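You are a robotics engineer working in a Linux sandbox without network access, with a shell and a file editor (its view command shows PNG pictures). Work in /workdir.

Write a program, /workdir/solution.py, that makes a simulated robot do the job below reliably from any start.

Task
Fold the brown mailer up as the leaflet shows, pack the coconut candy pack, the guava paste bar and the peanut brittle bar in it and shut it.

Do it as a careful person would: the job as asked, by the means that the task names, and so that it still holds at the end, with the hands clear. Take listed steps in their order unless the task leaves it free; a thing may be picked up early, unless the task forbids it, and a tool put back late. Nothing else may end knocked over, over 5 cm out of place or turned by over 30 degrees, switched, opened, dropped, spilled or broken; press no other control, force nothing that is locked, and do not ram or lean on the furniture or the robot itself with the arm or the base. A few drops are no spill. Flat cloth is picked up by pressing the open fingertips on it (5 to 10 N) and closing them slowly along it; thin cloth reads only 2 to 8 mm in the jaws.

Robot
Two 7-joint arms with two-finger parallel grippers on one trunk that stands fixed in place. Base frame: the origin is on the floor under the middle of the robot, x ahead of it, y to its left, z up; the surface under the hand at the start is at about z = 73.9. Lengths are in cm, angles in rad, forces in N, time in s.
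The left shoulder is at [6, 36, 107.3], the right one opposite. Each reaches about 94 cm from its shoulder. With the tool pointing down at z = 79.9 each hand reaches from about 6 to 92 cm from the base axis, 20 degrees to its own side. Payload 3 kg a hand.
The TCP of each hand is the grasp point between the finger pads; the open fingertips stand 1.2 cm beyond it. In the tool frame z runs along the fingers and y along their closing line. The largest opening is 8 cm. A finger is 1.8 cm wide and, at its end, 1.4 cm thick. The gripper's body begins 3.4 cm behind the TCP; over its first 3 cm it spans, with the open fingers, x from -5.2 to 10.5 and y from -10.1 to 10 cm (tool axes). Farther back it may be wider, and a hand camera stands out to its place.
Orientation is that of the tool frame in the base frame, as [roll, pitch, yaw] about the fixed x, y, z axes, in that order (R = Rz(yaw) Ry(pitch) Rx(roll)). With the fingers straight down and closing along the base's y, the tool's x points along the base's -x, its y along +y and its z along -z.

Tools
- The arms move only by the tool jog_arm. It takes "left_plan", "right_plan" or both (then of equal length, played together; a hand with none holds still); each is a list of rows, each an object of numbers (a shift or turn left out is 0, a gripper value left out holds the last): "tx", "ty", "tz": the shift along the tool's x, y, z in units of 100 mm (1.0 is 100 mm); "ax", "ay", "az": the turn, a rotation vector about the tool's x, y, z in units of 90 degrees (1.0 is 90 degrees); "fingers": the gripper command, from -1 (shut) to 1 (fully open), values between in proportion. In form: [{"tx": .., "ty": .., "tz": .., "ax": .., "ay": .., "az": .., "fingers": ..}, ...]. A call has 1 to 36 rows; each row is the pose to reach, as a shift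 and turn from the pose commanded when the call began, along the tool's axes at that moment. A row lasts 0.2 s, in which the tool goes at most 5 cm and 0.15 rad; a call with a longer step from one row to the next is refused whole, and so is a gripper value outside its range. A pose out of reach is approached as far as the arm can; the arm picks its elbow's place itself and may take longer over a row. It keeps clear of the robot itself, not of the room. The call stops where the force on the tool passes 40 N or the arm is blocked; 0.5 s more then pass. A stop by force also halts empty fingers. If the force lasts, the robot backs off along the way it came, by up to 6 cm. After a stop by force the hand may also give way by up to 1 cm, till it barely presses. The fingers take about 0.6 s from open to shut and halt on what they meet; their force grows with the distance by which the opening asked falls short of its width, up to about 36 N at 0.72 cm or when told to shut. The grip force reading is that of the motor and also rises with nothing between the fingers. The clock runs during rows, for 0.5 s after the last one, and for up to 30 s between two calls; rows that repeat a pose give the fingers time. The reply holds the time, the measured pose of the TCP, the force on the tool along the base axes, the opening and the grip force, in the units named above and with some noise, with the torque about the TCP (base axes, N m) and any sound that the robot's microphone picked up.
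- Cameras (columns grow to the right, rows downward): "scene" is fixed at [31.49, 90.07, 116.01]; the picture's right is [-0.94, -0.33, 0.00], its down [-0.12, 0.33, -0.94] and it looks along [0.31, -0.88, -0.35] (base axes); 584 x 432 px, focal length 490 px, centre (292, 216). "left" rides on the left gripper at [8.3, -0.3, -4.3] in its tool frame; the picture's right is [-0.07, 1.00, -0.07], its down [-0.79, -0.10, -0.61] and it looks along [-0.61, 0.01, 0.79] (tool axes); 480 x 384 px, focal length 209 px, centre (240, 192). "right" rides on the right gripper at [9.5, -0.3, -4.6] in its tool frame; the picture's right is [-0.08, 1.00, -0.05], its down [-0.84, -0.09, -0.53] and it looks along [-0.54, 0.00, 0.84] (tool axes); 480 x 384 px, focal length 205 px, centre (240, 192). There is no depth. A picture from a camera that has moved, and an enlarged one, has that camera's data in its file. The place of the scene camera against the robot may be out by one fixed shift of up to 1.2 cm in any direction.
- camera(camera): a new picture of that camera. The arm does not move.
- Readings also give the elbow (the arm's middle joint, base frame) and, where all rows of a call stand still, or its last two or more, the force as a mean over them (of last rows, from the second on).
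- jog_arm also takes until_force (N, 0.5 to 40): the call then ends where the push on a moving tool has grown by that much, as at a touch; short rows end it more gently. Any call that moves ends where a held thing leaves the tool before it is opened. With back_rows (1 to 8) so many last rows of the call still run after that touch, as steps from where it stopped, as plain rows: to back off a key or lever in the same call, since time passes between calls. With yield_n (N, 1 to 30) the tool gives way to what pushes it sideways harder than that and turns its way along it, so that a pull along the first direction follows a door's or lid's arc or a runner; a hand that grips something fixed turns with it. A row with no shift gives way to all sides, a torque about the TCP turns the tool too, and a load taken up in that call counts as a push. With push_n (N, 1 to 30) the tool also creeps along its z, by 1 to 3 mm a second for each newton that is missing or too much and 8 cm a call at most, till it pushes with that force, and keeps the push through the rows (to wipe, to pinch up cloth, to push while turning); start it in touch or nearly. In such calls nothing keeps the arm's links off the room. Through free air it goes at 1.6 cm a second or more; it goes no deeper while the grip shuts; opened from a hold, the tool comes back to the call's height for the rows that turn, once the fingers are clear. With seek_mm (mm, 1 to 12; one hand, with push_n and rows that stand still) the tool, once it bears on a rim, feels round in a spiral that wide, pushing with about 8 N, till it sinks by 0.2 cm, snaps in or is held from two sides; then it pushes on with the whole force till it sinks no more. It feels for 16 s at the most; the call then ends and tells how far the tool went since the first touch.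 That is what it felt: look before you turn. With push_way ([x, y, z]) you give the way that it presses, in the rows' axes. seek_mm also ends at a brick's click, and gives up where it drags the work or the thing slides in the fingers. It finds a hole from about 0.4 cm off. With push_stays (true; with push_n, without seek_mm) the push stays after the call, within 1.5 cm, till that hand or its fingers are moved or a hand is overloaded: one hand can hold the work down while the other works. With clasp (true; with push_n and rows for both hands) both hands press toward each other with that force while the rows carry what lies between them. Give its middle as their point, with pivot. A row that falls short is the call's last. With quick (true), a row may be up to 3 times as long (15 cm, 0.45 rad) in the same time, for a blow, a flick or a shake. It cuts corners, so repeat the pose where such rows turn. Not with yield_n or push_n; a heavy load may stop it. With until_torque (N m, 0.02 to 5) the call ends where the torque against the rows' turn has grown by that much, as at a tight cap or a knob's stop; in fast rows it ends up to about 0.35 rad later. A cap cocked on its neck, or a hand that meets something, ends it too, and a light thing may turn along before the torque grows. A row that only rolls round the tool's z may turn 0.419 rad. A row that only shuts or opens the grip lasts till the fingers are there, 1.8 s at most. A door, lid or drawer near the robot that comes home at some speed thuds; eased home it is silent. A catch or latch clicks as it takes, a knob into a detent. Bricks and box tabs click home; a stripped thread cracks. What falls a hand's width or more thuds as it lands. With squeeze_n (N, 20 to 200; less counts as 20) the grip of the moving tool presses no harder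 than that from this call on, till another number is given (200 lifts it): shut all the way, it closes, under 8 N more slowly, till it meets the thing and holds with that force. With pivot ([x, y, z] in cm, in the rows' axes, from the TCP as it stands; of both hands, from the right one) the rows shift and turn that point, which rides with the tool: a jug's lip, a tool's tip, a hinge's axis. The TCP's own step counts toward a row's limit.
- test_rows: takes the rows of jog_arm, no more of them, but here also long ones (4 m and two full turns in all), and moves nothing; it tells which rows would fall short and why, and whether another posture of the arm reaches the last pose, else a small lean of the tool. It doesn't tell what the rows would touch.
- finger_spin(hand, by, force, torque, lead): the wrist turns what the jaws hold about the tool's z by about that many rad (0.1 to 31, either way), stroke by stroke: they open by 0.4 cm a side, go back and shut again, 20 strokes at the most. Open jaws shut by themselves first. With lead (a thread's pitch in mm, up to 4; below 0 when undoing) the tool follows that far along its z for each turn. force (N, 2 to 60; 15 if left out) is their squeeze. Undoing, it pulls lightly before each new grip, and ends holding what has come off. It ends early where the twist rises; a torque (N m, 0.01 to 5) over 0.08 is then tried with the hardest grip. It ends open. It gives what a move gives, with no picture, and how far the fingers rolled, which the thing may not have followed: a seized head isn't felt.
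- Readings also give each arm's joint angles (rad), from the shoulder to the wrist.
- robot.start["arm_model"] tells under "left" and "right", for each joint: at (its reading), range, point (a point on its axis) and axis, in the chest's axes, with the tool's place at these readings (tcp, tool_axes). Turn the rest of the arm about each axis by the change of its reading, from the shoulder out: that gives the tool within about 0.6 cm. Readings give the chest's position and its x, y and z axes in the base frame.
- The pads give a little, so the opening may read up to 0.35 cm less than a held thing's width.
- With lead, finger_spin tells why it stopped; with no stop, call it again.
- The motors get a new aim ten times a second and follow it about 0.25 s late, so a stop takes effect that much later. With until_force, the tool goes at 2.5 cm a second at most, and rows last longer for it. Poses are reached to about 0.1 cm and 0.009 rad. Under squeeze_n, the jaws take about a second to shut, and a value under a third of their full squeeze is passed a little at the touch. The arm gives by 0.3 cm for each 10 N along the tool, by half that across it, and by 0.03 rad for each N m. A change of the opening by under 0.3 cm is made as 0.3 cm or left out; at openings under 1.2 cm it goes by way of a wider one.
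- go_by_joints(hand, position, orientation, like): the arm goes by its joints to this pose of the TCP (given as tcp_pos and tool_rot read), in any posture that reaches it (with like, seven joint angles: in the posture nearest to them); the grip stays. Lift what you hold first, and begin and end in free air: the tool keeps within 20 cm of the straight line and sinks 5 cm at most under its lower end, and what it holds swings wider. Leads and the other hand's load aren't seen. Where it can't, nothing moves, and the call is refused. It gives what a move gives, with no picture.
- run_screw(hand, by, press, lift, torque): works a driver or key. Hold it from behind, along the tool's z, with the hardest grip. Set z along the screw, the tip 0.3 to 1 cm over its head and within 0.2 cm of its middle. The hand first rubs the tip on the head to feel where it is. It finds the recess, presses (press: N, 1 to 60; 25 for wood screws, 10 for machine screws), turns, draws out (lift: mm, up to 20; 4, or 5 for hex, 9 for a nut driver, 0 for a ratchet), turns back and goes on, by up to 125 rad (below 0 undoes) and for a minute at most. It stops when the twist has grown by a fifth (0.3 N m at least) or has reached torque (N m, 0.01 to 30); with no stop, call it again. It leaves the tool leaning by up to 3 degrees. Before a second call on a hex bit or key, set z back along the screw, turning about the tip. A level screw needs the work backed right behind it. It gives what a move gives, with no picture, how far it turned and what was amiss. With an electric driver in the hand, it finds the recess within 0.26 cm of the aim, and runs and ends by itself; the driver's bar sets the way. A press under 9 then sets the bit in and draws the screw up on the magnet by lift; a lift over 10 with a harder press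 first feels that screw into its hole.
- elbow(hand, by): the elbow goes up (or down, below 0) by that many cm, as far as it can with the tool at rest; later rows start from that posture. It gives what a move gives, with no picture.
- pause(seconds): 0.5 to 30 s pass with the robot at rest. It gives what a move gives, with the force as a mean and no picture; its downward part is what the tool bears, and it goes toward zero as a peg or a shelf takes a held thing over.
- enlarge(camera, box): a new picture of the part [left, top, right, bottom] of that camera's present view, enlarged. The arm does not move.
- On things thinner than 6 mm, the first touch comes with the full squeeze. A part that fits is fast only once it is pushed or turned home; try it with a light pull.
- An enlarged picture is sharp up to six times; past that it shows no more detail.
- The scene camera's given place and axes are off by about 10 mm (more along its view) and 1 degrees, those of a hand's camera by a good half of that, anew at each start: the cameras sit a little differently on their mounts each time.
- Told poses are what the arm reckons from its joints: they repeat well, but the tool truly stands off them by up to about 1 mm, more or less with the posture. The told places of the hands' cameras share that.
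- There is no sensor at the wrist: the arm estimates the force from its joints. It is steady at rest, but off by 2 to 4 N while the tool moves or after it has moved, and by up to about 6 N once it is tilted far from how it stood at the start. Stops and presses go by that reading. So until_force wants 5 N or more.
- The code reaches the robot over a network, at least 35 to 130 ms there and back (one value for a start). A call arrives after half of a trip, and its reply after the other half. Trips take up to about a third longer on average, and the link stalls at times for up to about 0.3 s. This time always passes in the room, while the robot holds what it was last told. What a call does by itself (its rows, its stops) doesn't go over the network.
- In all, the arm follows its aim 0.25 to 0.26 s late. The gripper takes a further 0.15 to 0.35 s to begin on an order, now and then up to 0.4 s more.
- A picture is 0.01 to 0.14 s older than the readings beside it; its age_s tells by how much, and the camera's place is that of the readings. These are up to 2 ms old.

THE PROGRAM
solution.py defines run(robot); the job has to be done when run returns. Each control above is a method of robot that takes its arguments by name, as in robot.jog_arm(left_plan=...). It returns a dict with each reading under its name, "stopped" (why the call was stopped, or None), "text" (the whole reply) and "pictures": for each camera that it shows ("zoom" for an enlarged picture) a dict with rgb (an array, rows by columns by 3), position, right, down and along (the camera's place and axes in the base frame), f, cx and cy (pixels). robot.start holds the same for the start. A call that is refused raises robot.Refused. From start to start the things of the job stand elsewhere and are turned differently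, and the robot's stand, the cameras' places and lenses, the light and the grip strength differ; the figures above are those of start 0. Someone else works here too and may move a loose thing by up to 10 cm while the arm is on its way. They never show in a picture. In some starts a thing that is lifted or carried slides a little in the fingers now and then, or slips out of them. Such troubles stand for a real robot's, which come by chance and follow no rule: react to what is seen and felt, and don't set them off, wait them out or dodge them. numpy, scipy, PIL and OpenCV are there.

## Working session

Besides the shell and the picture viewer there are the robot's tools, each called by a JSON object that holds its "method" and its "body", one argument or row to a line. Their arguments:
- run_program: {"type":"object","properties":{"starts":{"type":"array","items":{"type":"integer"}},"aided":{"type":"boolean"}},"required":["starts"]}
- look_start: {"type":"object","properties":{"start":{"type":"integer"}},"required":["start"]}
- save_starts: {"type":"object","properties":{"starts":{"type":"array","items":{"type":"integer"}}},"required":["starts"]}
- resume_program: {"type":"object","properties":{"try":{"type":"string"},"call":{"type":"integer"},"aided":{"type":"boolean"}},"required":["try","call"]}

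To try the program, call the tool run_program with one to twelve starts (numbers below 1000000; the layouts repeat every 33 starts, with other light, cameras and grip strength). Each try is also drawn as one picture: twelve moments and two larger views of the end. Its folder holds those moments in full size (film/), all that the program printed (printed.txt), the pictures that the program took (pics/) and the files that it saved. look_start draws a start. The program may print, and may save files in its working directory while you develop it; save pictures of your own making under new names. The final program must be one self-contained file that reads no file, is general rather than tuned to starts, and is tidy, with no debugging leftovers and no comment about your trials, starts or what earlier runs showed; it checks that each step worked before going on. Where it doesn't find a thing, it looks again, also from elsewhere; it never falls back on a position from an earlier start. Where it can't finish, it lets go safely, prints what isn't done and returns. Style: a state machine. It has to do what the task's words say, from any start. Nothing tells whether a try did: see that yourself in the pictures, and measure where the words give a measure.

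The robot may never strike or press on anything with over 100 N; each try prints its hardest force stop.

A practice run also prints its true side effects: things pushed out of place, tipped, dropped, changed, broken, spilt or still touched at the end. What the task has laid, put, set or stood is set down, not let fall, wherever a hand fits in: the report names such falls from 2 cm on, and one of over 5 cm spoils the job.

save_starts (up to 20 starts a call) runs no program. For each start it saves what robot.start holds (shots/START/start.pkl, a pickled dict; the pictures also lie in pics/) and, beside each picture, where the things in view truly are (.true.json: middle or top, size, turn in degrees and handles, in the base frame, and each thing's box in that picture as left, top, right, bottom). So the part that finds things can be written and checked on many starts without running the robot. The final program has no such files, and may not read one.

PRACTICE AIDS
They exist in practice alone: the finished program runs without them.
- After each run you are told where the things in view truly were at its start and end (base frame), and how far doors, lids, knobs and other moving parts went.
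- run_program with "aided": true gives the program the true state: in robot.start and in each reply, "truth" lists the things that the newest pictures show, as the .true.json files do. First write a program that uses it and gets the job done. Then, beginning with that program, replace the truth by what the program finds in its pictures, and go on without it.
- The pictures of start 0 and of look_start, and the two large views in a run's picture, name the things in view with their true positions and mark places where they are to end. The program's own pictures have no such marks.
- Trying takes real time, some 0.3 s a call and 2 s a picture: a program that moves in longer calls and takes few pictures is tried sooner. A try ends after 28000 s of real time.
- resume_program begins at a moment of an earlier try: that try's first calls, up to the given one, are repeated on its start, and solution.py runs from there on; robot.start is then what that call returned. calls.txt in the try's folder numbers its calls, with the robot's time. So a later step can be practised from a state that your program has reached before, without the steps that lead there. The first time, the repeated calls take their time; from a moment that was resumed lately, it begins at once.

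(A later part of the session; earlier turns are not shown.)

{"method": "run_program", "body": {
  "starts": [105,82,101,95,84,113],
  "aided": true
}}

```text
start 105: the program ran to its end; ended at 150 s after 92 calls; force stops 0; side effects: sweets box front is still touched; picture: runs/130_start105/film.png
truly, at the start (base frame, cm): brown mailer middle [41.4, -2.8, 74.3], turned -110.0 degrees; coconut candy pack middle [46.5, 42.3, 75.0]; brown mailer inside top [41.8, -3.0, 74.5], turned -110.0 degrees; guava paste bar middle [44.9, -30.5, 75.0], turned -99.0 degrees; peanut brittle bar middle [66.4, -28.1, 75.0], turned 175.0 degrees; brown mailer right lid wing middle [54.8, -20.0, 74.3], turned to 0.0 degrees (shut 90.0, open 0.0); brown mailer right back ear middle [45.9, -17.3, 74.3], turned to 0.0 degrees (shut 90.0, open 0.0); brown mailer lid middle [58.9, -9.3, 74.3], turned to -0.0 degrees (shut 90.0, open 0.0); brown mailer back wall middle [50.2, -6.1, 74.3], turned to -0.0 degrees (shut 90.0, open 0.0); brown mailer tuck flap middle [67.2, -12.4, 74.3], turned to -0.0 degrees (shut 90.0, open 0.0); brown mailer right outer wall middle [36.7, -15.6, 74.3], turned to -0.0 degrees (shut 90.0, open 0.0); brown mailer right wall top middle [35.3, -19.4, 74.3], turned to 0.0 degrees (shut 90.0, open 0.0); brown mailer right inner wall middle [33.9, -23.2, 74.3], turned to 0.0 degrees (shut 90.0, open 0.0); brown mailer left inner wall middle [48.9, 17.5, 74.3], turned to 0.0 degrees (shut 90.0, open 0.0); leaflet middle [80.6, 20.7, 87.4], turned -89.0 degrees; brown mailer left wall top middle [47.5, 13.8, 74.3], turned to 0.0 degrees (shut 90.0, open 0.0)
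truly, at the end (base frame, cm): brown mailer middle [35.8, -3.5, 74.9], turned -91.0 degrees; coconut candy pack middle [46.5, 42.3, 75.0]; brown mailer inside top [36.2, -3.5, 75.0], turned -91.0 degrees; guava paste bar middle [44.9, -46.0, 75.0], turned -121.0 degrees; peanut brittle bar middle [70.1, -31.0, 75.0], turned 172.0 degrees; brown mailer left front ear middle [30.4, 8.7, 78.9], turned to 0.5 degrees (shut 90.0, open 0.0); brown mailer front wall middle [30.1, -3.4, 79.1], turned to 83.9 degrees (shut 90.0, open 0.0); brown mailer left outer wall middle [36.1, 10.1, 74.9], turned to 0.2 degrees (shut 90.0, open 0.0); brown mailer right front ear middle [29.9, -15.4, 79.0], turned to 0.0 degrees (shut 90.0, open 0.0); brown mailer right outer wall middle [35.5, -17.1, 74.9], turned to 0.0 degrees (shut 90.0, open 0.0); brown mailer right back ear middle [44.8, -15.7, 74.4], turned to 0.0 degrees (shut 90.0, open 0.0); brown mailer left wall top middle [36.2, 14.2, 74.9], turned to 0.0 degrees (shut 90.0, open 0.0); brown mailer right wall top middle [35.5, -21.2, 74.9], turned to 0.0 degrees (shut 90.0, open 0.0); brown mailer right inner wall middle [35.4, -25.2, 74.9], turned to 0.0 degrees (shut 90.0, open 0.0); brown mailer back wall middle [45.2, -3.7, 74.3], turned to 4.6 degrees (shut 90.0, open 0.0); brown mailer left inner wall middle [36.3, 18.2, 74.9], turned to 0.0 degrees (shut 90.0, open 0.0)
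truly, parts that move: brown mailer right lid wing turns from 90 (shut) to 0 (open) degrees: 0 at the start, 0 to 0 on the way, 0 at the end; brown mailer right back ear turns from 90 (shut) to 0 (open) degrees: 0 at the start, 0 to 0 on the way, 0 at the end; brown mailer lid turns from 90 (shut) to 0 (open) degrees: -0 at the start, -0 to -0 on the way, 0 at the end; brown mailer back wall turns from 90 (shut) to 0 (open) degrees: -0 at the start, -0 to 4.6 on the way, 4.6 at the end; brown mailer tuck flap turns from 90 (shut) to 0 (open) degrees: -0 at the start, -0 to -0 on the way, -0 at the end; brown mailer right outer wall turns from 90 (shut) to 0 (open) degrees: -0 at the start, -0 to -0 on the way, 0 at the end; brown mailer right wall top turns from 90 (shut) to 0 (open) degrees: 0 at the start, 0 to 0 on the way, 0 at the end; brown mailer right inner wall turns from 90 (shut) to 0 (open) degrees: 0 at the start, 0 to 0 on the way, 0 at the end
Not done: back wall, left ears, right ears, left wall, right wall, coconut candy pack, guava paste bar, peanut brittle bar, left wing, right wing, lid.

start 82: the program ran to its end; ended at 146 s after 80 calls; force stops 0; side effects: sweets box front is still touched; picture: runs/130_start82/film.png
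truly, at the start (base frame, cm): brown mailer middle [39.9, -0.6, 73.4], turned -60.0 degrees; coconut candy pack middle [73.7, -25.8, 74.1]; brown mailer inside top [40.3, -0.4, 73.5], turned -60.0 degrees; guava paste bar middle [56.8, -39.5, 74.1], turned 118.0 degrees; peanut brittle bar middle [33.5, 26.7, 74.1], turned 0.0 degrees; brown mailer right inner wall middle [50.8, -19.4, 73.4], turned to 0.0 degrees (shut 90.0, open 0.0); brown mailer right wall top middle [48.8, -15.9, 73.4], turned to 0.0 degrees (shut 90.0, open 0.0); brown mailer right outer wall middle [46.7, -12.4, 73.4], turned to -0.0 degrees (shut 90.0, open 0.0); brown mailer right front ear middle [37.9, -15.7, 73.4], turned to -0.0 degrees (shut 90.0, open 0.0); brown mailer lid middle [56.1, 8.7, 73.4], turned to -0.0 degrees (shut 90.0, open 0.0); brown mailer tuck flap middle [63.8, 13.1, 73.4], turned to -0.0 degrees (shut 90.0, open 0.0); brown mailer right back ear middle [54.0, -6.4, 73.4], turned to 0.0 degrees (shut 90.0, open 0.0); brown mailer left lid wing middle [50.3, 18.6, 73.4], turned to 0.0 degrees (shut 90.0, open 0.0); brown mailer back wall middle [48.1, 4.1, 73.4], turned to -0.0 degrees (shut 90.0, open 0.0); brown mailer right lid wing middle [61.8, -1.3, 73.4], turned to 0.0 degrees (shut 90.0, open 0.0); brown mailer left back ear middle [41.9, 14.4, 73.4], turned to 0.0 degrees (shut 90.0, open 0.0)
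truly, at the end (base frame, cm): brown mailer middle [36.6, -2.6, 73.8], turned -85.0 degrees; coconut candy pack middle [73.7, -25.8, 74.1]; brown mailer inside top [37.0, -2.6, 73.9], turned -85.0 degrees; guava paste bar middle [56.8, -39.5, 74.1], turned 118.0 degrees; peanut brittle bar middle [40.2, 42.1, 74.1], turned 29.0 degrees; brown mailer left front ear middle [29.8, 8.9, 77.7], turned to 0.0 degrees (shut 90.0, open 0.0); brown mailer front wall middle [30.8, -3.1, 77.9], turned to 85.1 degrees (shut 90.0, open 0.0); brown mailer left outer wall middle [35.3, 10.9, 73.8], turned to 0.3 degrees (shut 90.0, open 0.0); brown mailer right outer wall middle [37.8, -16.2, 73.8], turned to 0.0 degrees (shut 90.0, open 0.0); brown mailer right front ear middle [31.9, -15.1, 77.8], turned to 0.2 degrees (shut 90.0, open 0.0); brown mailer right back ear middle [46.8, -13.8, 73.5], turned to 0.0 degrees (shut 90.0, open 0.0); brown mailer right wall top middle [38.1, -20.2, 73.8], turned to 0.0 degrees (shut 90.0, open 0.0); brown mailer left wall top middle [35.0, 15.0, 73.8], turned to 0.0 degrees (shut 90.0, open 0.0); brown mailer right inner wall middle [38.5, -24.2, 73.9], turned to -0.0 degrees (shut 90.0, open 0.0); brown mailer back wall middle [45.9, -1.8, 73.4], turned to 3.5 degrees (shut 90.0, open 0.0); brown mailer left inner wall middle [34.6, 19.0, 73.8], turned to -0.0 degrees (shut 90.0, open 0.0)
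truly, parts that move: brown mailer right inner wall turns from 90 (shut) to 0 (open) degrees: 0 at the start, 0 to 0 on the way, -0 at the end; brown mailer right wall top turns from 90 (shut) to 0 (open) degrees: 0 at the start, 0 to 0 on the way, 0 at the end; brown mailer right outer wall turns from 90 (shut) to 0 (open) degrees: -0 at the start, -0 to -0 on the way, 0 at the end; brown mailer right front ear turns from 90 (shut) to 0 (open) degrees: -0 at the start, -0 to 0.2 on the way, 0.2 at the end; brown mailer lid turns from 90 (shut) to 0 (open) degrees: -0 at the start, -0 to -0 on the way, 0 at the end; brown mailer tuck flap turns from 90 (shut) to 0 (open) degrees: -0 at the start, -0 to -0 on the way, -0 at the end; brown mailer right back ear turns from 90 (shut) to 0 (open) degrees: 0 at the start, 0 to 0 on the way, 0 at the end; brown mailer left lid wing turns from 90 (shut) to 0 (open) degrees: 0 at the start, 0 to 0 on the way, 0 at the end
Not done: back wall, left ears, right ears, left wall, right wall, coconut candy pack, guava paste bar, peanut brittle bar, left wing, right wing, lid.

start 101: the program ran to its end; ended at 162 s after 93 calls; force stops 0; side effects: sweets box front is still touched; picture: runs/130_start101/film.png
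truly, at the start (base frame, cm): brown mailer middle [53.7, 5.8, 74.1], turned -59.0 degrees; coconut candy pack middle [78.4, -11.3, 74.8]; brown mailer inside top [54.1, 6.0, 74.2], turned -59.0 degrees; guava paste bar middle [39.3, 49.9, 74.8], turned 11.0 degrees; peanut brittle bar middle [62.1, -26.4, 74.8], turned -173.0 degrees; brown mailer left back ear middle [55.4, 20.9, 74.1], turned to 0.0 degrees (shut 90.0, open 0.0); brown mailer left wall top middle [44.6, 21.0, 74.1], turned to 0.0 degrees (shut 90.0, open 0.0); brown mailer left inner wall middle [42.5, 24.4, 74.1], turned to 0.0 degrees (shut 90.0, open 0.0); brown mailer left outer wall middle [46.7, 17.5, 74.1], turned to -0.0 degrees (shut 90.0, open 0.0); brown mailer left lid wing middle [63.7, 25.3, 74.1], turned to 0.0 degrees (shut 90.0, open 0.0); brown mailer right inner wall middle [65.0, -12.7, 74.1], turned to 0.0 degrees (shut 90.0, open 0.0); brown mailer left front ear middle [39.6, 11.3, 74.1], turned to -0.0 degrees (shut 90.0, open 0.0); brown mailer right wall top middle [62.9, -9.3, 74.1], turned to 0.0 degrees (shut 90.0, open 0.0); brown mailer back wall middle [61.8, 10.7, 74.1], turned to -0.0 degrees (shut 90.0, open 0.0); brown mailer right outer wall middle [60.8, -5.8, 74.1], turned to -0.0 degrees (shut 90.0, open 0.0); brown mailer lid middle [69.7, 15.5, 74.1], turned to -0.0 degrees (shut 90.0, open 0.0)
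truly, at the end (base frame, cm): brown mailer middle [45.2, -0.7, 74.5], turned -89.0 degrees; coconut candy pack middle [73.6, -44.0, 74.8]; brown mailer inside top [45.6, -0.7, 74.6], turned -89.0 degrees; guava paste bar middle [39.3, 49.9, 74.8], turned 11.0 degrees; peanut brittle bar middle [70.2, -31.0, 74.8], turned -178.0 degrees; brown mailer right front ear middle [39.8, -12.9, 78.5], turned to 0.2 degrees (shut 90.0, open 0.0); brown mailer front wall middle [39.5, -0.9, 78.7], turned to 84.3 degrees (shut 90.0, open 0.0); brown mailer right outer wall middle [45.6, -14.3, 74.5], turned to 0.3 degrees (shut 90.0, open 0.0); brown mailer left front ear middle [39.2, 11.1, 78.6], turned to 0.0 degrees (shut 90.0, open 0.0); brown mailer left outer wall middle [44.9, 12.9, 74.6], turned to 0.0 degrees (shut 90.0, open 0.0); brown mailer left back ear middle [54.1, 11.5, 74.1], turned to 0.1 degrees (shut 90.0, open 0.0); brown mailer left wall top middle [44.8, 17.0, 74.6], turned to 0.0 degrees (shut 90.0, open 0.0); brown mailer right wall top middle [45.7, -18.4, 74.5], turned to -0.0 degrees (shut 90.0, open 0.0); brown mailer left inner wall middle [44.6, 21.0, 74.6], turned to -0.0 degrees (shut 90.0, open 0.0); brown mailer back wall middle [54.6, -0.5, 74.1], turned to 4.3 degrees (shut 90.0, open 0.0); brown mailer right inner wall middle [45.8, -22.4, 74.5], turned to 0.0 degrees (shut 90.0, open 0.0)
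truly, parts that move: brown mailer left back ear turns from 90 (shut) to 0 (open) degrees: 0 at the start, 0 to 0.1 on the way, 0.1 at the end; brown mailer left wall top turns from 90 (shut) to 0 (open) degrees: 0 at the start, 0 to 0 on the way, 0 at the end; brown mailer left inner wall turns from 90 (shut) to 0 (open) degrees: 0 at the start, 0 to 0 on the way, -0 at the end; brown mailer left outer wall turns from 90 (shut) to 0 (open) degrees: -0 at the start, -0 to -0 on the way, 0 at the end; brown mailer left lid wing turns from 90 (shut) to 0 (open) degrees: 0 at the start, 0 to 0 on the way, 0 at the end; brown mailer right inner wall turns from 90 (shut) to 0 (open) degrees: 0 at the start, 0 to 0 on the way, 0 at the end; brown mailer left front ear turns from 90 (shut) to 0 (open) degrees: -0 at the start, -0 to -0 on the way, 0 at the end; brown mailer right wall top turns from 90 (shut) to 0 (open) degrees: 0 at the start, 0 to 0 on the way, -0 at the end
Not done: back wall, left ears, right ears, left wall, right wall, coconut candy pack, guava paste bar, peanut brittle bar, left wing, right wing, lid.

start 95: the program ran to its end; ended at 196 s after 108 calls; force stops 0; side effects: sweets box front is still touched; picture: runs/130_start95/film.png
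truly, at the start (base frame, cm): brown mailer middle [54.1, -3.7, 75.0], turned 22.0 degrees; coconut candy pack middle [51.2, -33.4, 75.7]; brown mailer inside top [54.0, -3.4, 75.1], turned 22.0 degrees; guava paste bar middle [50.8, -43.3, 75.7], turned 84.0 degrees; peanut brittle bar middle [39.0, 43.9, 75.6], turned 153.0 degrees; brown mailer right back ear middle [61.7, 9.4, 75.0], turned to 0.0 degrees (shut 90.0, open 0.0); brown mailer right lid wing middle [57.7, 17.8, 75.0], turned to 0.0 degrees (shut 90.0, open 0.0); brown mailer back wall middle [50.5, 5.0, 75.0], turned to -0.0 degrees (shut 90.0, open 0.0); brown mailer lid middle [47.0, 13.5, 75.0], turned to -0.0 degrees (shut 90.0, open 0.0); brown mailer right outer wall middle [66.7, 1.5, 75.0], turned to -0.0 degrees (shut 90.0, open 0.0); brown mailer right wall top middle [70.5, 3.0, 75.0], turned to 0.0 degrees (shut 90.0, open 0.0); brown mailer right inner wall middle [74.2, 4.6, 75.0], turned to 0.0 degrees (shut 90.0, open 0.0); brown mailer tuck flap middle [43.6, 21.7, 75.0], turned to -0.0 degrees (shut 90.0, open 0.0); brown mailer left back ear middle [39.5, 0.2, 75.0], turned to 0.0 degrees (shut 90.0, open 0.0); brown mailer right front ear middle [68.8, -7.7, 75.0], turned to -0.0 degrees (shut 90.0, open 0.0); brown mailer left lid wing middle [36.4, 9.1, 75.0], turned to 0.0 degrees (shut 90.0, open 0.0)
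truly, at the end (base frame, cm): brown mailer middle [34.9, -3.2, 75.4], turned -90.0 degrees; coconut candy pack middle [64.0, -38.5, 75.7]; brown mailer inside top [35.3, -3.2, 75.5], turned -90.0 degrees; guava paste bar middle [51.0, -46.2, 75.7], turned 81.0 degrees; peanut brittle bar middle [39.0, 43.9, 75.6], turned 153.0 degrees; brown mailer left front ear middle [29.2, 8.8, 79.3], turned to 0.0 degrees (shut 90.0, open 0.0); brown mailer front wall middle [29.2, -3.2, 79.5], turned to 84.9 degrees (shut 90.0, open 0.0); brown mailer left outer wall middle [34.9, 10.4, 75.4], turned to 0.4 degrees (shut 90.0, open 0.0); brown mailer right outer wall middle [35.0, -16.8, 75.5], turned to 0.0 degrees (shut 90.0, open 0.0); brown mailer right front ear middle [29.2, -15.2, 79.4], turned to 0.1 degrees (shut 90.0, open 0.0); brown mailer right back ear middle [44.2, -15.2, 75.1], turned to 0.0 degrees (shut 90.0, open 0.0); brown mailer right wall top middle [35.0, -20.9, 75.5], turned to -0.0 degrees (shut 90.0, open 0.0); brown mailer left wall top middle [34.9, 14.5, 75.4], turned to 0.0 degrees (shut 90.0, open 0.0); brown mailer right inner wall middle [35.0, -24.9, 75.5], turned to 0.0 degrees (shut 90.0, open 0.0); brown mailer back wall middle [44.3, -3.2, 75.0], turned to 3.6 degrees (shut 90.0, open 0.0); brown mailer left inner wall middle [34.9, 18.5, 75.4], turned to 0.0 degrees (shut 90.0, open 0.0)
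truly, parts that move: brown mailer right back ear turns from 90 (shut) to 0 (open) degrees: 0 at the start, 0 to 0 on the way, 0 at the end; brown mailer right lid wing turns from 90 (shut) to 0 (open) degrees: 0 at the start, 0 to 0 on the way, 0 at the end; brown mailer back wall turns from 90 (shut) to 0 (open) degrees: -0 at the start, -0 to 3.6 on the way, 3.6 at the end; brown mailer lid turns from 90 (shut) to 0 (open) degrees: -0 at the start, -0 to -0 on the way, 0 at the end; brown mailer right outer wall turns from 90 (shut) to 0 (open) degrees: -0 at the start, -0 to -0 on the way, 0 at the end; brown mailer right wall top turns from 90 (shut) to 0 (open) degrees: 0 at the start, 0 to 0 on the way, -0 at the end; brown mailer right inner wall turns from 90 (shut) to 0 (open) degrees: 0 at the start, 0 to 0 on the way, 0 at the end; brown mailer tuck flap turns from 90 (shut) to 0 (open) degrees: -0 at the start, -0 to -0 on the way, 0 at the end
Not done: back wall, left ears, right ears, left wall, right wall, coconut candy pack, guava paste bar, peanut brittle bar, left wing, right wing, lid.

start 84: the program ran to its end; ended at 161 s after 90 calls; force stops 0; side effects: sweets box front is still touched; picture: runs/130_start84/film.png
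truly, at the start (base frame, cm): brown mailer middle [52.1, -16.3, 74.6], turned 5.0 degrees; coconut candy pack middle [62.3, -42.7, 75.3]; brown mailer inside top [52.0, -15.9, 74.7], turned 5.0 degrees; guava paste bar middle [36.8, 29.1, 75.2], turned -102.0 degrees; peanut brittle bar middle [45.7, -46.9, 75.3], turned 146.0 degrees; brown mailer lid middle [50.4, 2.3, 74.6], turned to -0.0 degrees (shut 90.0, open 0.0); brown mailer tuck flap middle [49.6, 11.1, 74.6], turned to -0.0 degrees (shut 90.0, open 0.0); brown mailer left lid wing middle [39.0, 1.2, 74.6], turned to 0.0 degrees (shut 90.0, open 0.0); brown mailer back wall middle [51.2, -6.9, 74.6], turned to -0.0 degrees (shut 90.0, open 0.0); brown mailer right lid wing middle [61.9, 3.3, 74.6], turned to 0.0 degrees (shut 90.0, open 0.0); brown mailer left back ear middle [39.3, -8.1, 74.6], turned to 0.0 degrees (shut 90.0, open 0.0); brown mailer right back ear middle [63.2, -6.0, 74.6], turned to 0.0 degrees (shut 90.0, open 0.0); brown mailer front wall middle [52.9, -25.6, 74.6], turned to 0.0 degrees (shut 90.0, open 0.0); brown mailer left front ear middle [40.9, -26.6, 74.6], turned to -0.0 degrees (shut 90.0, open 0.0); brown mailer right front ear middle [64.9, -24.4, 74.6], turned to -0.0 degrees (shut 90.0, open 0.0); brown mailer left outer wall middle [38.5, -17.5, 74.6], turned to -0.0 degrees (shut 90.0, open 0.0)
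truly, at the end (base frame, cm): brown mailer middle [32.9, -5.3, 75.0], turned -89.0 degrees; coconut candy pack middle [62.3, -42.7, 75.3]; brown mailer inside top [33.3, -5.3, 75.1], turned -89.0 degrees; guava paste bar middle [40.0, 42.0, 75.2], turned -79.0 degrees; peanut brittle bar middle [45.7, -46.9, 75.3], turned 146.0 degrees; brown mailer left front ear middle [27.0, 6.6, 78.9], turned to 0.0 degrees (shut 90.0, open 0.0); brown mailer front wall middle [27.2, -5.4, 79.1], turned to 85.0 degrees (shut 90.0, open 0.0); brown mailer left outer wall middle [32.7, 8.3, 74.9], turned to 0.5 degrees (shut 90.0, open 0.0); brown mailer right outer wall middle [33.1, -18.9, 75.1], turned to 0.0 degrees (shut 90.0, open 0.0); brown mailer right front ear middle [27.4, -17.4, 79.1], turned to 0.6 degrees (shut 90.0, open 0.0); brown mailer right back ear middle [42.3, -17.2, 74.7], turned to 0.0 degrees (shut 90.0, open 0.0); brown mailer right wall top middle [33.1, -23.0, 75.1], turned to 0.0 degrees (shut 90.0, open 0.0); brown mailer left wall top middle [32.7, 12.3, 74.9], turned to 0.0 degrees (shut 90.0, open 0.0); brown mailer right inner wall middle [33.2, -27.0, 75.2], turned to 0.0 degrees (shut 90.0, open 0.0); brown mailer back wall middle [42.3, -5.2, 74.6], turned to 3.6 degrees (shut 90.0, open 0.0); brown mailer left inner wall middle [32.6, 16.4, 75.0], turned to -0.0 degrees (shut 90.0, open 0.0)
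truly, parts that move: brown mailer lid turns from 90 (shut) to 0 (open) degrees: -0 at the start, -0 to -0 on the way, 0 at the end; brown mailer tuck flap turns from 90 (shut) to 0 (open) degrees: -0 at the start, -0 to -0 on the way, 0 at the end; brown mailer left lid wing turns from 90 (shut) to 0 (open) degrees: 0 at the start, 0 to 0 on the way, 0 at the end; brown mailer back wall turns from 90 (shut) to 0 (open) degrees: -0 at the start, -0 to 3.6 on the way, 3.6 at the end; brown mailer right lid wing turns from 90 (shut) to 0 (open) degrees: 0 at the start, 0 to 0 on the way, 0 at the end; brown mailer left back ear turns from 90 (shut) to 0 (open) degrees: 0 at the start, 0 to 0.6 on the way, 0.6 at the end; brown mailer right back ear turns from 90 (shut) to 0 (open) degrees: 0 at the start, 0 to 0 on the way, 0 at the end; brown mailer front wall turns from 90 (shut) to 0 (open) degrees: 0 at the start, 0 to 85 on the way, 85 at the end
Not done: back wall, left ears, right ears, left wall, right wall, coconut candy pack, guava paste bar, peanut brittle bar, left wing, right wing, lid.

start 113: the program ran to its end; ended at 141 s after 78 calls; force stops 0; side effects: sweets box front is still touched; picture: runs/130_start113/film.png
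truly, at the start (base frame, cm): brown mailer middle [57.0, -20.9, 73.4], turned -26.0 degrees; coconut candy pack middle [46.6, -54.4, 74.1]; brown mailer inside top [57.2, -20.5, 73.5], turned -26.0 degrees; guava paste bar middle [30.6, 34.8, 74.1], turned -108.0 degrees; peanut brittle bar middle [58.1, -44.5, 74.1], turned -99.0 degrees; brown mailer left back ear middle [50.2, -7.4, 73.4], turned to 0.0 degrees (shut 90.0, open 0.0); brown mailer left lid wing middle [54.7, 0.8, 73.4], turned to 0.0 degrees (shut 90.0, open 0.0); brown mailer left outer wall middle [44.8, -15.0, 73.4], turned to -0.0 degrees (shut 90.0, open 0.0); brown mailer left wall top middle [41.1, -13.3, 73.4], turned to 0.0 degrees (shut 90.0, open 0.0); brown mailer left inner wall middle [37.5, -11.5, 73.4], turned to 0.0 degrees (shut 90.0, open 0.0); brown mailer back wall middle [61.1, -12.4, 73.4], turned to -0.0 degrees (shut 90.0, open 0.0); brown mailer lid middle [65.1, -4.1, 73.4], turned to -0.0 degrees (shut 90.0, open 0.0); brown mailer front wall middle [53.0, -29.4, 73.4], turned to 0.0 degrees (shut 90.0, open 0.0); brown mailer left front ear middle [42.2, -24.1, 73.4], turned to -0.0 degrees (shut 90.0, open 0.0); brown mailer tuck flap middle [68.9, 3.9, 73.4], turned to -0.0 degrees (shut 90.0, open 0.0); brown mailer right front ear middle [63.9, -34.5, 73.4], turned to -0.0 degrees (shut 90.0, open 0.0)
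truly, at the end (base frame, cm): brown mailer middle [37.5, -2.6, 73.8], turned -85.0 degrees; coconut candy pack middle [46.6, -54.4, 74.1]; brown mailer inside top [37.9, -2.6, 73.9], turned -85.0 degrees; guava paste bar middle [39.4, 42.6, 74.1], turned -94.0 degrees; peanut brittle bar middle [58.1, -44.5, 74.1], turned -99.0 degrees; brown mailer left front ear middle [30.6, 8.8, 77.8], turned to 0.0 degrees (shut 90.0, open 0.0); brown mailer front wall middle [31.8, -3.2, 77.9], turned to 84.8 degrees (shut 90.0, open 0.0); brown mailer left outer wall middle [36.2, 10.9, 73.8], turned to 0.3 degrees (shut 90.0, open 0.0); brown mailer right outer wall middle [38.7, -16.2, 73.8], turned to 0.0 degrees (shut 90.0, open 0.0); brown mailer right front ear middle [32.9, -15.1, 77.8], turned to 0.4 degrees (shut 90.0, open 0.0); brown mailer right back ear middle [47.8, -13.7, 73.4], turned to 0.0 degrees (shut 90.0, open 0.0); brown mailer left wall top middle [35.8, 15.0, 73.9], turned to 0.0 degrees (shut 90.0, open 0.0); brown mailer right wall top middle [39.1, -20.2, 73.8], turned to 0.0 degrees (shut 90.0, open 0.0); brown mailer right inner wall middle [39.5, -24.2, 73.8], turned to 0.0 degrees (shut 90.0, open 0.0); brown mailer back wall middle [46.8, -1.7, 73.4], turned to 4.0 degrees (shut 90.0, open 0.0); brown mailer left inner wall middle [35.4, 19.0, 73.9], turned to 0.0 degrees (shut 90.0, open 0.0)
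truly, parts that move: brown mailer left back ear turns from 90 (shut) to 0 (open) degrees: 0 at the start, 0 to 0.6 on the way, 0.5 at the end; brown mailer left lid wing turns from 90 (shut) to 0 (open) degrees: 0 at the start, 0 to 0 on the way, 0 at the end; brown mailer left outer wall turns from 90 (shut) to 0 (open) degrees: -0 at the start, -0 to 0.3 on the way, 0.3 at the end; brown mailer left wall top turns from 90 (shut) to 0 (open) degrees: 0 at the start, 0 to 0 on the way, 0 at the end; brown mailer left inner wall turns from 90 (shut) to 0 (open) degrees: 0 at the start, 0 to 0 on the way, 0 at the end; brown mailer back wall turns from 90 (shut) to 0 (open) degrees: -0 at the start, -0 to 4 on the way, 4 at the end; brown mailer lid turns from 90 (shut) to 0 (open) degrees: -0 at the start, -0 to -0 on the way, -0 at the end; brown mailer front wall turns from 90 (shut) to 0 (open) degrees: 0 at the start, 0 to 84.8 on the way, 84.8 at the end
Not done: back wall, left ears, right ears, left wall, right wall, coconut candy pack, guava paste bar, peanut brittle bar, left wing, right wing, lid.
```

```bash
cd /workdir && ls runs | tail -5 && cat runs/130_*/detail.txt | tail -60
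```

```text
130_start105
130_start113
130_start82
130_start84
130_start95
52 pick lF[0 1 0] R[-14.1 -26.3   0.5]F[0 0 2]w3.24 g68@4.9/2.4 q3:0.2,0.1  [-0.05 -0.01 -0.0 -0.1]
53 pick lF[0 0 0] R[-14.1 -26.3   4. ]F[ 1 -1 -2]w3.24 g68@4.9/2.5 q3:0.2,0.1 coc=[51.2,-33.4,79.2]t [-0.05 -0.01 -0.0 -0.1]
54 park_sweet lF[-1  1  0] R[ -4.2 -36.    4. ]F[ 0 -1  0]w3.24 g70@4.9/2.2 q3:0.2,0.1 coc=[64.0,-38.5,79.2]t [-0.06 -0.02 -0.0 -0.1]
55 park_sweet lF[0 2 0] R[ -4.2 -35.9   0.5]F[ 1 -3  2]w3.24 g70@4.9/2.2 q3:0.2,0.0 coc=[64.0,-38.5,75.8]t [-0.06 -0.02 -0.0 -0.1]
56 let_go lF[0 1 0] R[ -4.2 -35.9   0.5]F[ 1 -3  2]w5.93 g70@4.9/2.2 q3:0.2,0.0  [-0.06 -0.02 -0.0 -0.1]
57 park_sweet lF[-1  0  0] R[ -4.2 -35.9   6.6]F[ 1  0 -1]w5.93 g69@4.9/2.3 q3:0.2,0.1  [-0.06 -0.02 -0.0 -0.1]
plan_slide #57 t92  [-0.06 -0.02 -0.0 -0.1] 
58 rise L[ 2.  36.7 44.1]F[-1  0  0]w8.0 R[ -4.3 -35.9  29.9]F[ 1 -1  0]w5.93 g69@4.8/2.7 q3:0.2,0.1  [-0.04 -0.03 -0.0 -0.5]
59 go_overhead L[ 2.1 36.8 44.1]F[1 2 1]w8.0 R[-21.7 -20.5  44.1]F[ 3 -1 -1]w8.0 g62@4.9/4.9 q3:0.2,0.1  [-0.06 0.02 -0.0 -0.5]
   fit#61l 297 0.96 [0.20 0.24 -0.0 1.0] -> [-0.06 0.02 -0.0 -0.5] |  
slide_blank #61 t97  [-0.06 0.02 -0.0 -0.5] 
62 slide_blank L[-10.2  25.5   8.9]F[1 1 1]w0.0 R[16.6 -7.4  8.8]F[-1 -2 -2]w0.0 g37@3.9/2.6 q3:1.0,0.2  [-0.05 -0.03 -0.0 -0.0]
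   fit#64l 100 0.93 [-0.05 -0.03 -0.0 -0.0] -> [-0.07 -0.02 -0.0 0.0] |  
65 slide_blank L[-10.1  25.3   2.6]F[0 0 1]w0.0 R[16.7 -7.4  2.4]F[ 1 -2  1]w0.0 g37@3.9/2.7 q3:0.6,0.2  [-0.07 -0.02 -0.0 0.0]
66 slide_blank L[-10.2  25.3   0.2]F[-1  0  0]w0.0 R[16.8 -7.3  0.1]F[ 0 -2  2]w0.0 g37@3.9/2.7 q3:0.4,0.2  [-0.07 -0.02 -0.0 0.0]
67 slide_blank L[10.1 19.5  0.2]F[-2  1  1]w0.0 R[-15.9 -12.1   0.1]F[ 2 -2  1]w0.0 g41@3.9/3.9 q3:0.7,-0.0  [-12.26 5.10 -0.0 -78.4]
68 slide_blank L[9.6 8.7 0.3]F[-1  1  1]w0.0 R[-28.5  -6.2   0. ]F[ 1 -1  1]w0.0 g41@4.9/4.9 q3:0.8,0.1  [-16.88 6.95 -0.0 -107.5]
69 slide_blank L[-10.   25.4   0.2]F[ 0 -1  1]w0.0 R[16.7 -7.1  0. ]F[0 2 0]w0.0 g42@4.9/4.9 q3:0.8,0.2  [0.19 0.29 -0.0 0.5]
70 slide_blank L[-10.   25.3   6.2]F[ 0  0 -1]w0.0 R[16.8 -7.2  6. ]F[ 2  3 -2]w0.0 g42@3.9/3.9 q3:0.9,-1.6  [0.19 0.29 -0.0 0.5]
plan_slide #70 t125  [0.19 0.29 -0.0 0.5] 
71 rise L[-10.1  25.2  30. ]F[0 0 0]w0.0 R[16.7 -7.2 29.9]F[0 1 2]w0.0 g42@4.9/4.9 q3:1.3,-2.3  [0.19 0.29 -0.0 0.5]
72 rise L[-10.1  25.3  38. ]F[ 1 -1 -1]w0.0 rF[0 2 1] g42@4.6/3.9 q3:1.3,-2.3  [0.19 0.29 -0.0 0.5]
73 rise lF[-1  0  0] rF[1 3 0] g52@4.9/4.3 q3:-0.0,-2.3  [0.19 0.29 -0.0 0.5]
74 rise lF[0 1 1] R[16.7 -7.1 37.8]F[0 1 1]w0.0 g51@2.8/2.9 q3:-0.0,-2.4  [0.19 0.29 -0.0 0.5]
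75 rise lF[-1 -1 -1] rF[-1  1  0] g60@4.9/4.9 q3:-0.0,-0.0  [0.19 0.30 -0.0 0.5]
76 go_overhead L[-33.9   9.   44.1]F[-1 -2  0]w8.0 R[27.9  4.2 44.2]F[ 1  1 -2]w7.96 g62@4.9/4.9 q3:-0.1,-0.1  [0.22 0.32 -0.0 0.5]
   fit#78l 274 0.81 [0.20 -0.02 -0.0 -1.0] -> [0.07 -0.02 -0.0 -0.1] |  
slide_blank #78 t140  [0.07 -0.02 -0.0 -0.1] 
79 slide_blank L[-16.4  -7.9   9. ]F[ 0 -1  1]w0.0 R[16.3  7.7  9. ]F[1 2 0]w0.0 g36@3.9/3.3 q3:0.1,-0.2  [0.04 -0.05 -0.0 -0.1]
   fit#81l 138 0.72 [0.04 -0.05 -0.0 -0.1] -> [0.06 -0.02 -0.0 -0.1] |  
82 slide_blank L[-16.3  -7.7   2.4]F[-1  0  1]w0.0 R[16.2  7.7  2.4]F[2 1 2]w0.0 g35@3.9/2.9 q3:0.0,-0.1  [0.06 -0.02 -0.0 -0.1]
83 slide_blank L[-16.3  -7.7   0.1]F[-1 -1  1]w0.0 R[16.3  7.7  0. ]F[2 2 1]w0.0 g35@3.9/2.9 q3:-0.0,-0.1  [0.06 -0.02 -0.0 -0.1]
84 slide_blank L[-16.6  -6.9   0. ]F[0 0 0]w0.0 R[16.1  4.7  0.1]F[ 1  3 -1]w0.0 g34@3.9/3.3 q3:-0.0,-0.1  [-0.31 -1.08 -0.0 -4.8]
85 slide_blank L[-16.2  -7.7   0. ]F[1 0 0]w0.0 R[16.2  7.6  0.1]F[ 0  0 -1]w0.0 g35@3.9/3.2 q3:-0.0,-0.1  [-0.10 -0.01 -0.0 0.3]
86 slide_blank L[-16.2  -7.7   6. ]F[ 0 -1 -1]w0.0 R[16.2  7.6  6. ]F[1 1 0]w0.0 g36@3.9/3.6 q3:0.2,-0.2  [-0.10 -0.01 -0.0 0.3]
lift_front #86 t154  [-0.10 -0.01 -0.0 0.3] 
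87 rise L[-16.2  -7.7  29.9]F[ 1 -1  0]w0.0 R[16.2  7.6 29.9]F[3 1 0]w0.0 g36@4.9/4.9 q3:0.1,-0.2  [-0.10 -0.01 -0.0 0.3]
88 go_overhead L[-21.6  13.2  31.1]F[ 1 -1  0]w8.0 R[14.5 13.1 31. ]F[2 2 1]w7.96 g36@4.9/4.9 q3:-0.1,-0.3  [-0.09 -0.01 -0.0 0.3]
   fit#90l 356 0.80 [-0.10 -0.01 -0.0 0.3] -> [0.01 -0.05 -0.0 0.0] |  
91 lift_front L[ -7.5 -10.2   5.8]F[0 1 1]w8.0 R[6.  3.9 8. ]F[1 0 2]w7.96 g22@3.9/2.9 q3:0.2,-0.0  [0.01 -0.06 -0.0 0.0]
92 press_flat lF[1 0 1] R[2.2 3.9 1.1]F[4 3 1]w7.96 g17@4.4/2.9 q3:0.2,-0.0  [0.02 -0.06 -0.0 -0.0]
93 press_flat lF[1 0 1] R[2.2 3.9 0.7]F[2 3 1]w7.96 g17@4.4/2.9 q3:0.2,-0.0  [0.02 -0.06 -0.0 -0.0]
94 press_flat lF[1 0 1] R[2.2 3.9 0.7]F[3 2 6]w7.96 g17@4.4/2.9 q3:0.2,-0.0  [0.02 -0.06 -0.0 -0.0]
95 press_flat lF[1 0 1] R[2.2 3.9 0.7]F[2 3 2]w7.96 g17@4.4/2.9 q3:0.2,-0.0  [0.02 -0.06 -0.0 -0.0]
96 press_flat lF[1 0 1] R[2.2 3.9 0.6]F[ 4 -1 21]w7.96 g17@4.4/2.9 q3:0.2,-0.0  [0.02 -0.06 -0.0 -0.0]
97 lift_front L[ -7.5 -10.2  -0.2]F[0 0 0]w8.0 rF[ 4 -1 21] g18@3.9/2.9 q3:0.0,-0.0  [0.02 -0.06 -0.0 -0.0]
98 lift_front L[-7.5 -5.5  7.4]F[ 0 -2 -2]w8.0 rF[ 3  2 20] g17@4.8/2.9 q3:0.0,-0.0 FW=58 [-0.02 0.10 -0.0 -0.4]
99 lift_front L[-7.5 -4.5  6. ]F[ 1 -3  1]w8.0 rF[ 3  2 20] g17@4.6/2.9 q3:0.0,-0.0  [-0.04 0.10 -0.0 -0.6]
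100 lift_front L[-7.5 -5.5  5.3]F[1 0 0]w6.04 rF[ 3  3 20] g18@4.6/2.9 q3:0.0,-0.0 FW=55 [-0.04 0.12 -0.0 -0.8]
101 lift_front L[-7.5 -6.5  4.5]F[ 1  1 -1]w4.25 rF[ 3  3 20] g19@4.6/2.9 q3:0.1,-0.0 FW=51 [-0.04 0.12 -0.0 -0.8]
102 lift_front L[-7.5 -7.6  3.7]F[ 3  1 -1]w2.57 rF[ 3  3 20] g20@4.6/2.9 q3:0.1,-0.0 FW=47 [-0.04 0.12 -0.0 -0.8]
103 lift_front L[-7.5 -8.1  3.4]F[1 2 0]w2.57 rF[ 3  2 20] g20@2.9/2.9 q3:0.1,-0.0 FW=42 [-0.04 0.12 -0.0 -0.8]
104 pinch L[-7.5 -8.1  3.5]F[ 1  0 -2]w1.29 rF[ 3  3 20] g20@2.9/2.9 q3:0.1,-0.0 FW=48 [-0.04 0.12 -0.0 -0.8]
105 pinch L[-7.5 -8.   3.6]F[3 3 1]w0.27 rF[ 3  2 20] g20@2.9/2.9 q3:0.1,-0.0 FW=54 [-0.04 0.12 -0.0 -0.8]
106 pinch lF[1 3 4] R[2.2 3.9 2.9]F[2 2 0]w7.96 g20@2.9/2.9 q3:0.1,-0.0  [-0.03 0.11 -0.0 -0.8]
107 lift_front lF[1 3 3] R[10.   4.   9.9]F[ 0  4 -2]w7.96 g28@4.9/4.9 q3:0.1,-0.1  [-0.00 0.09 -0.0 -0.6]
108 stand_front_up L[-7.6 -5.8  5.2]F[ 0 -3  1]w0.27 rF[ 1  4 -1] g23@4.7/4.9 q3:0.4,-0.1 BW=4 FW=85 [-0.17 -0.01 0.4 -0.2 t4]
draw_to_work #108 t196 BW=4 FW=85 [-0.17 -0.01 0.4 -0.2 t4] {'press_flat': 21, 'lift_front': 21, 'pinch': 20}
work [ 46  -2 -90] [ 34.89  -3.5  -90.  ] left
END #108 t196 real210  
```

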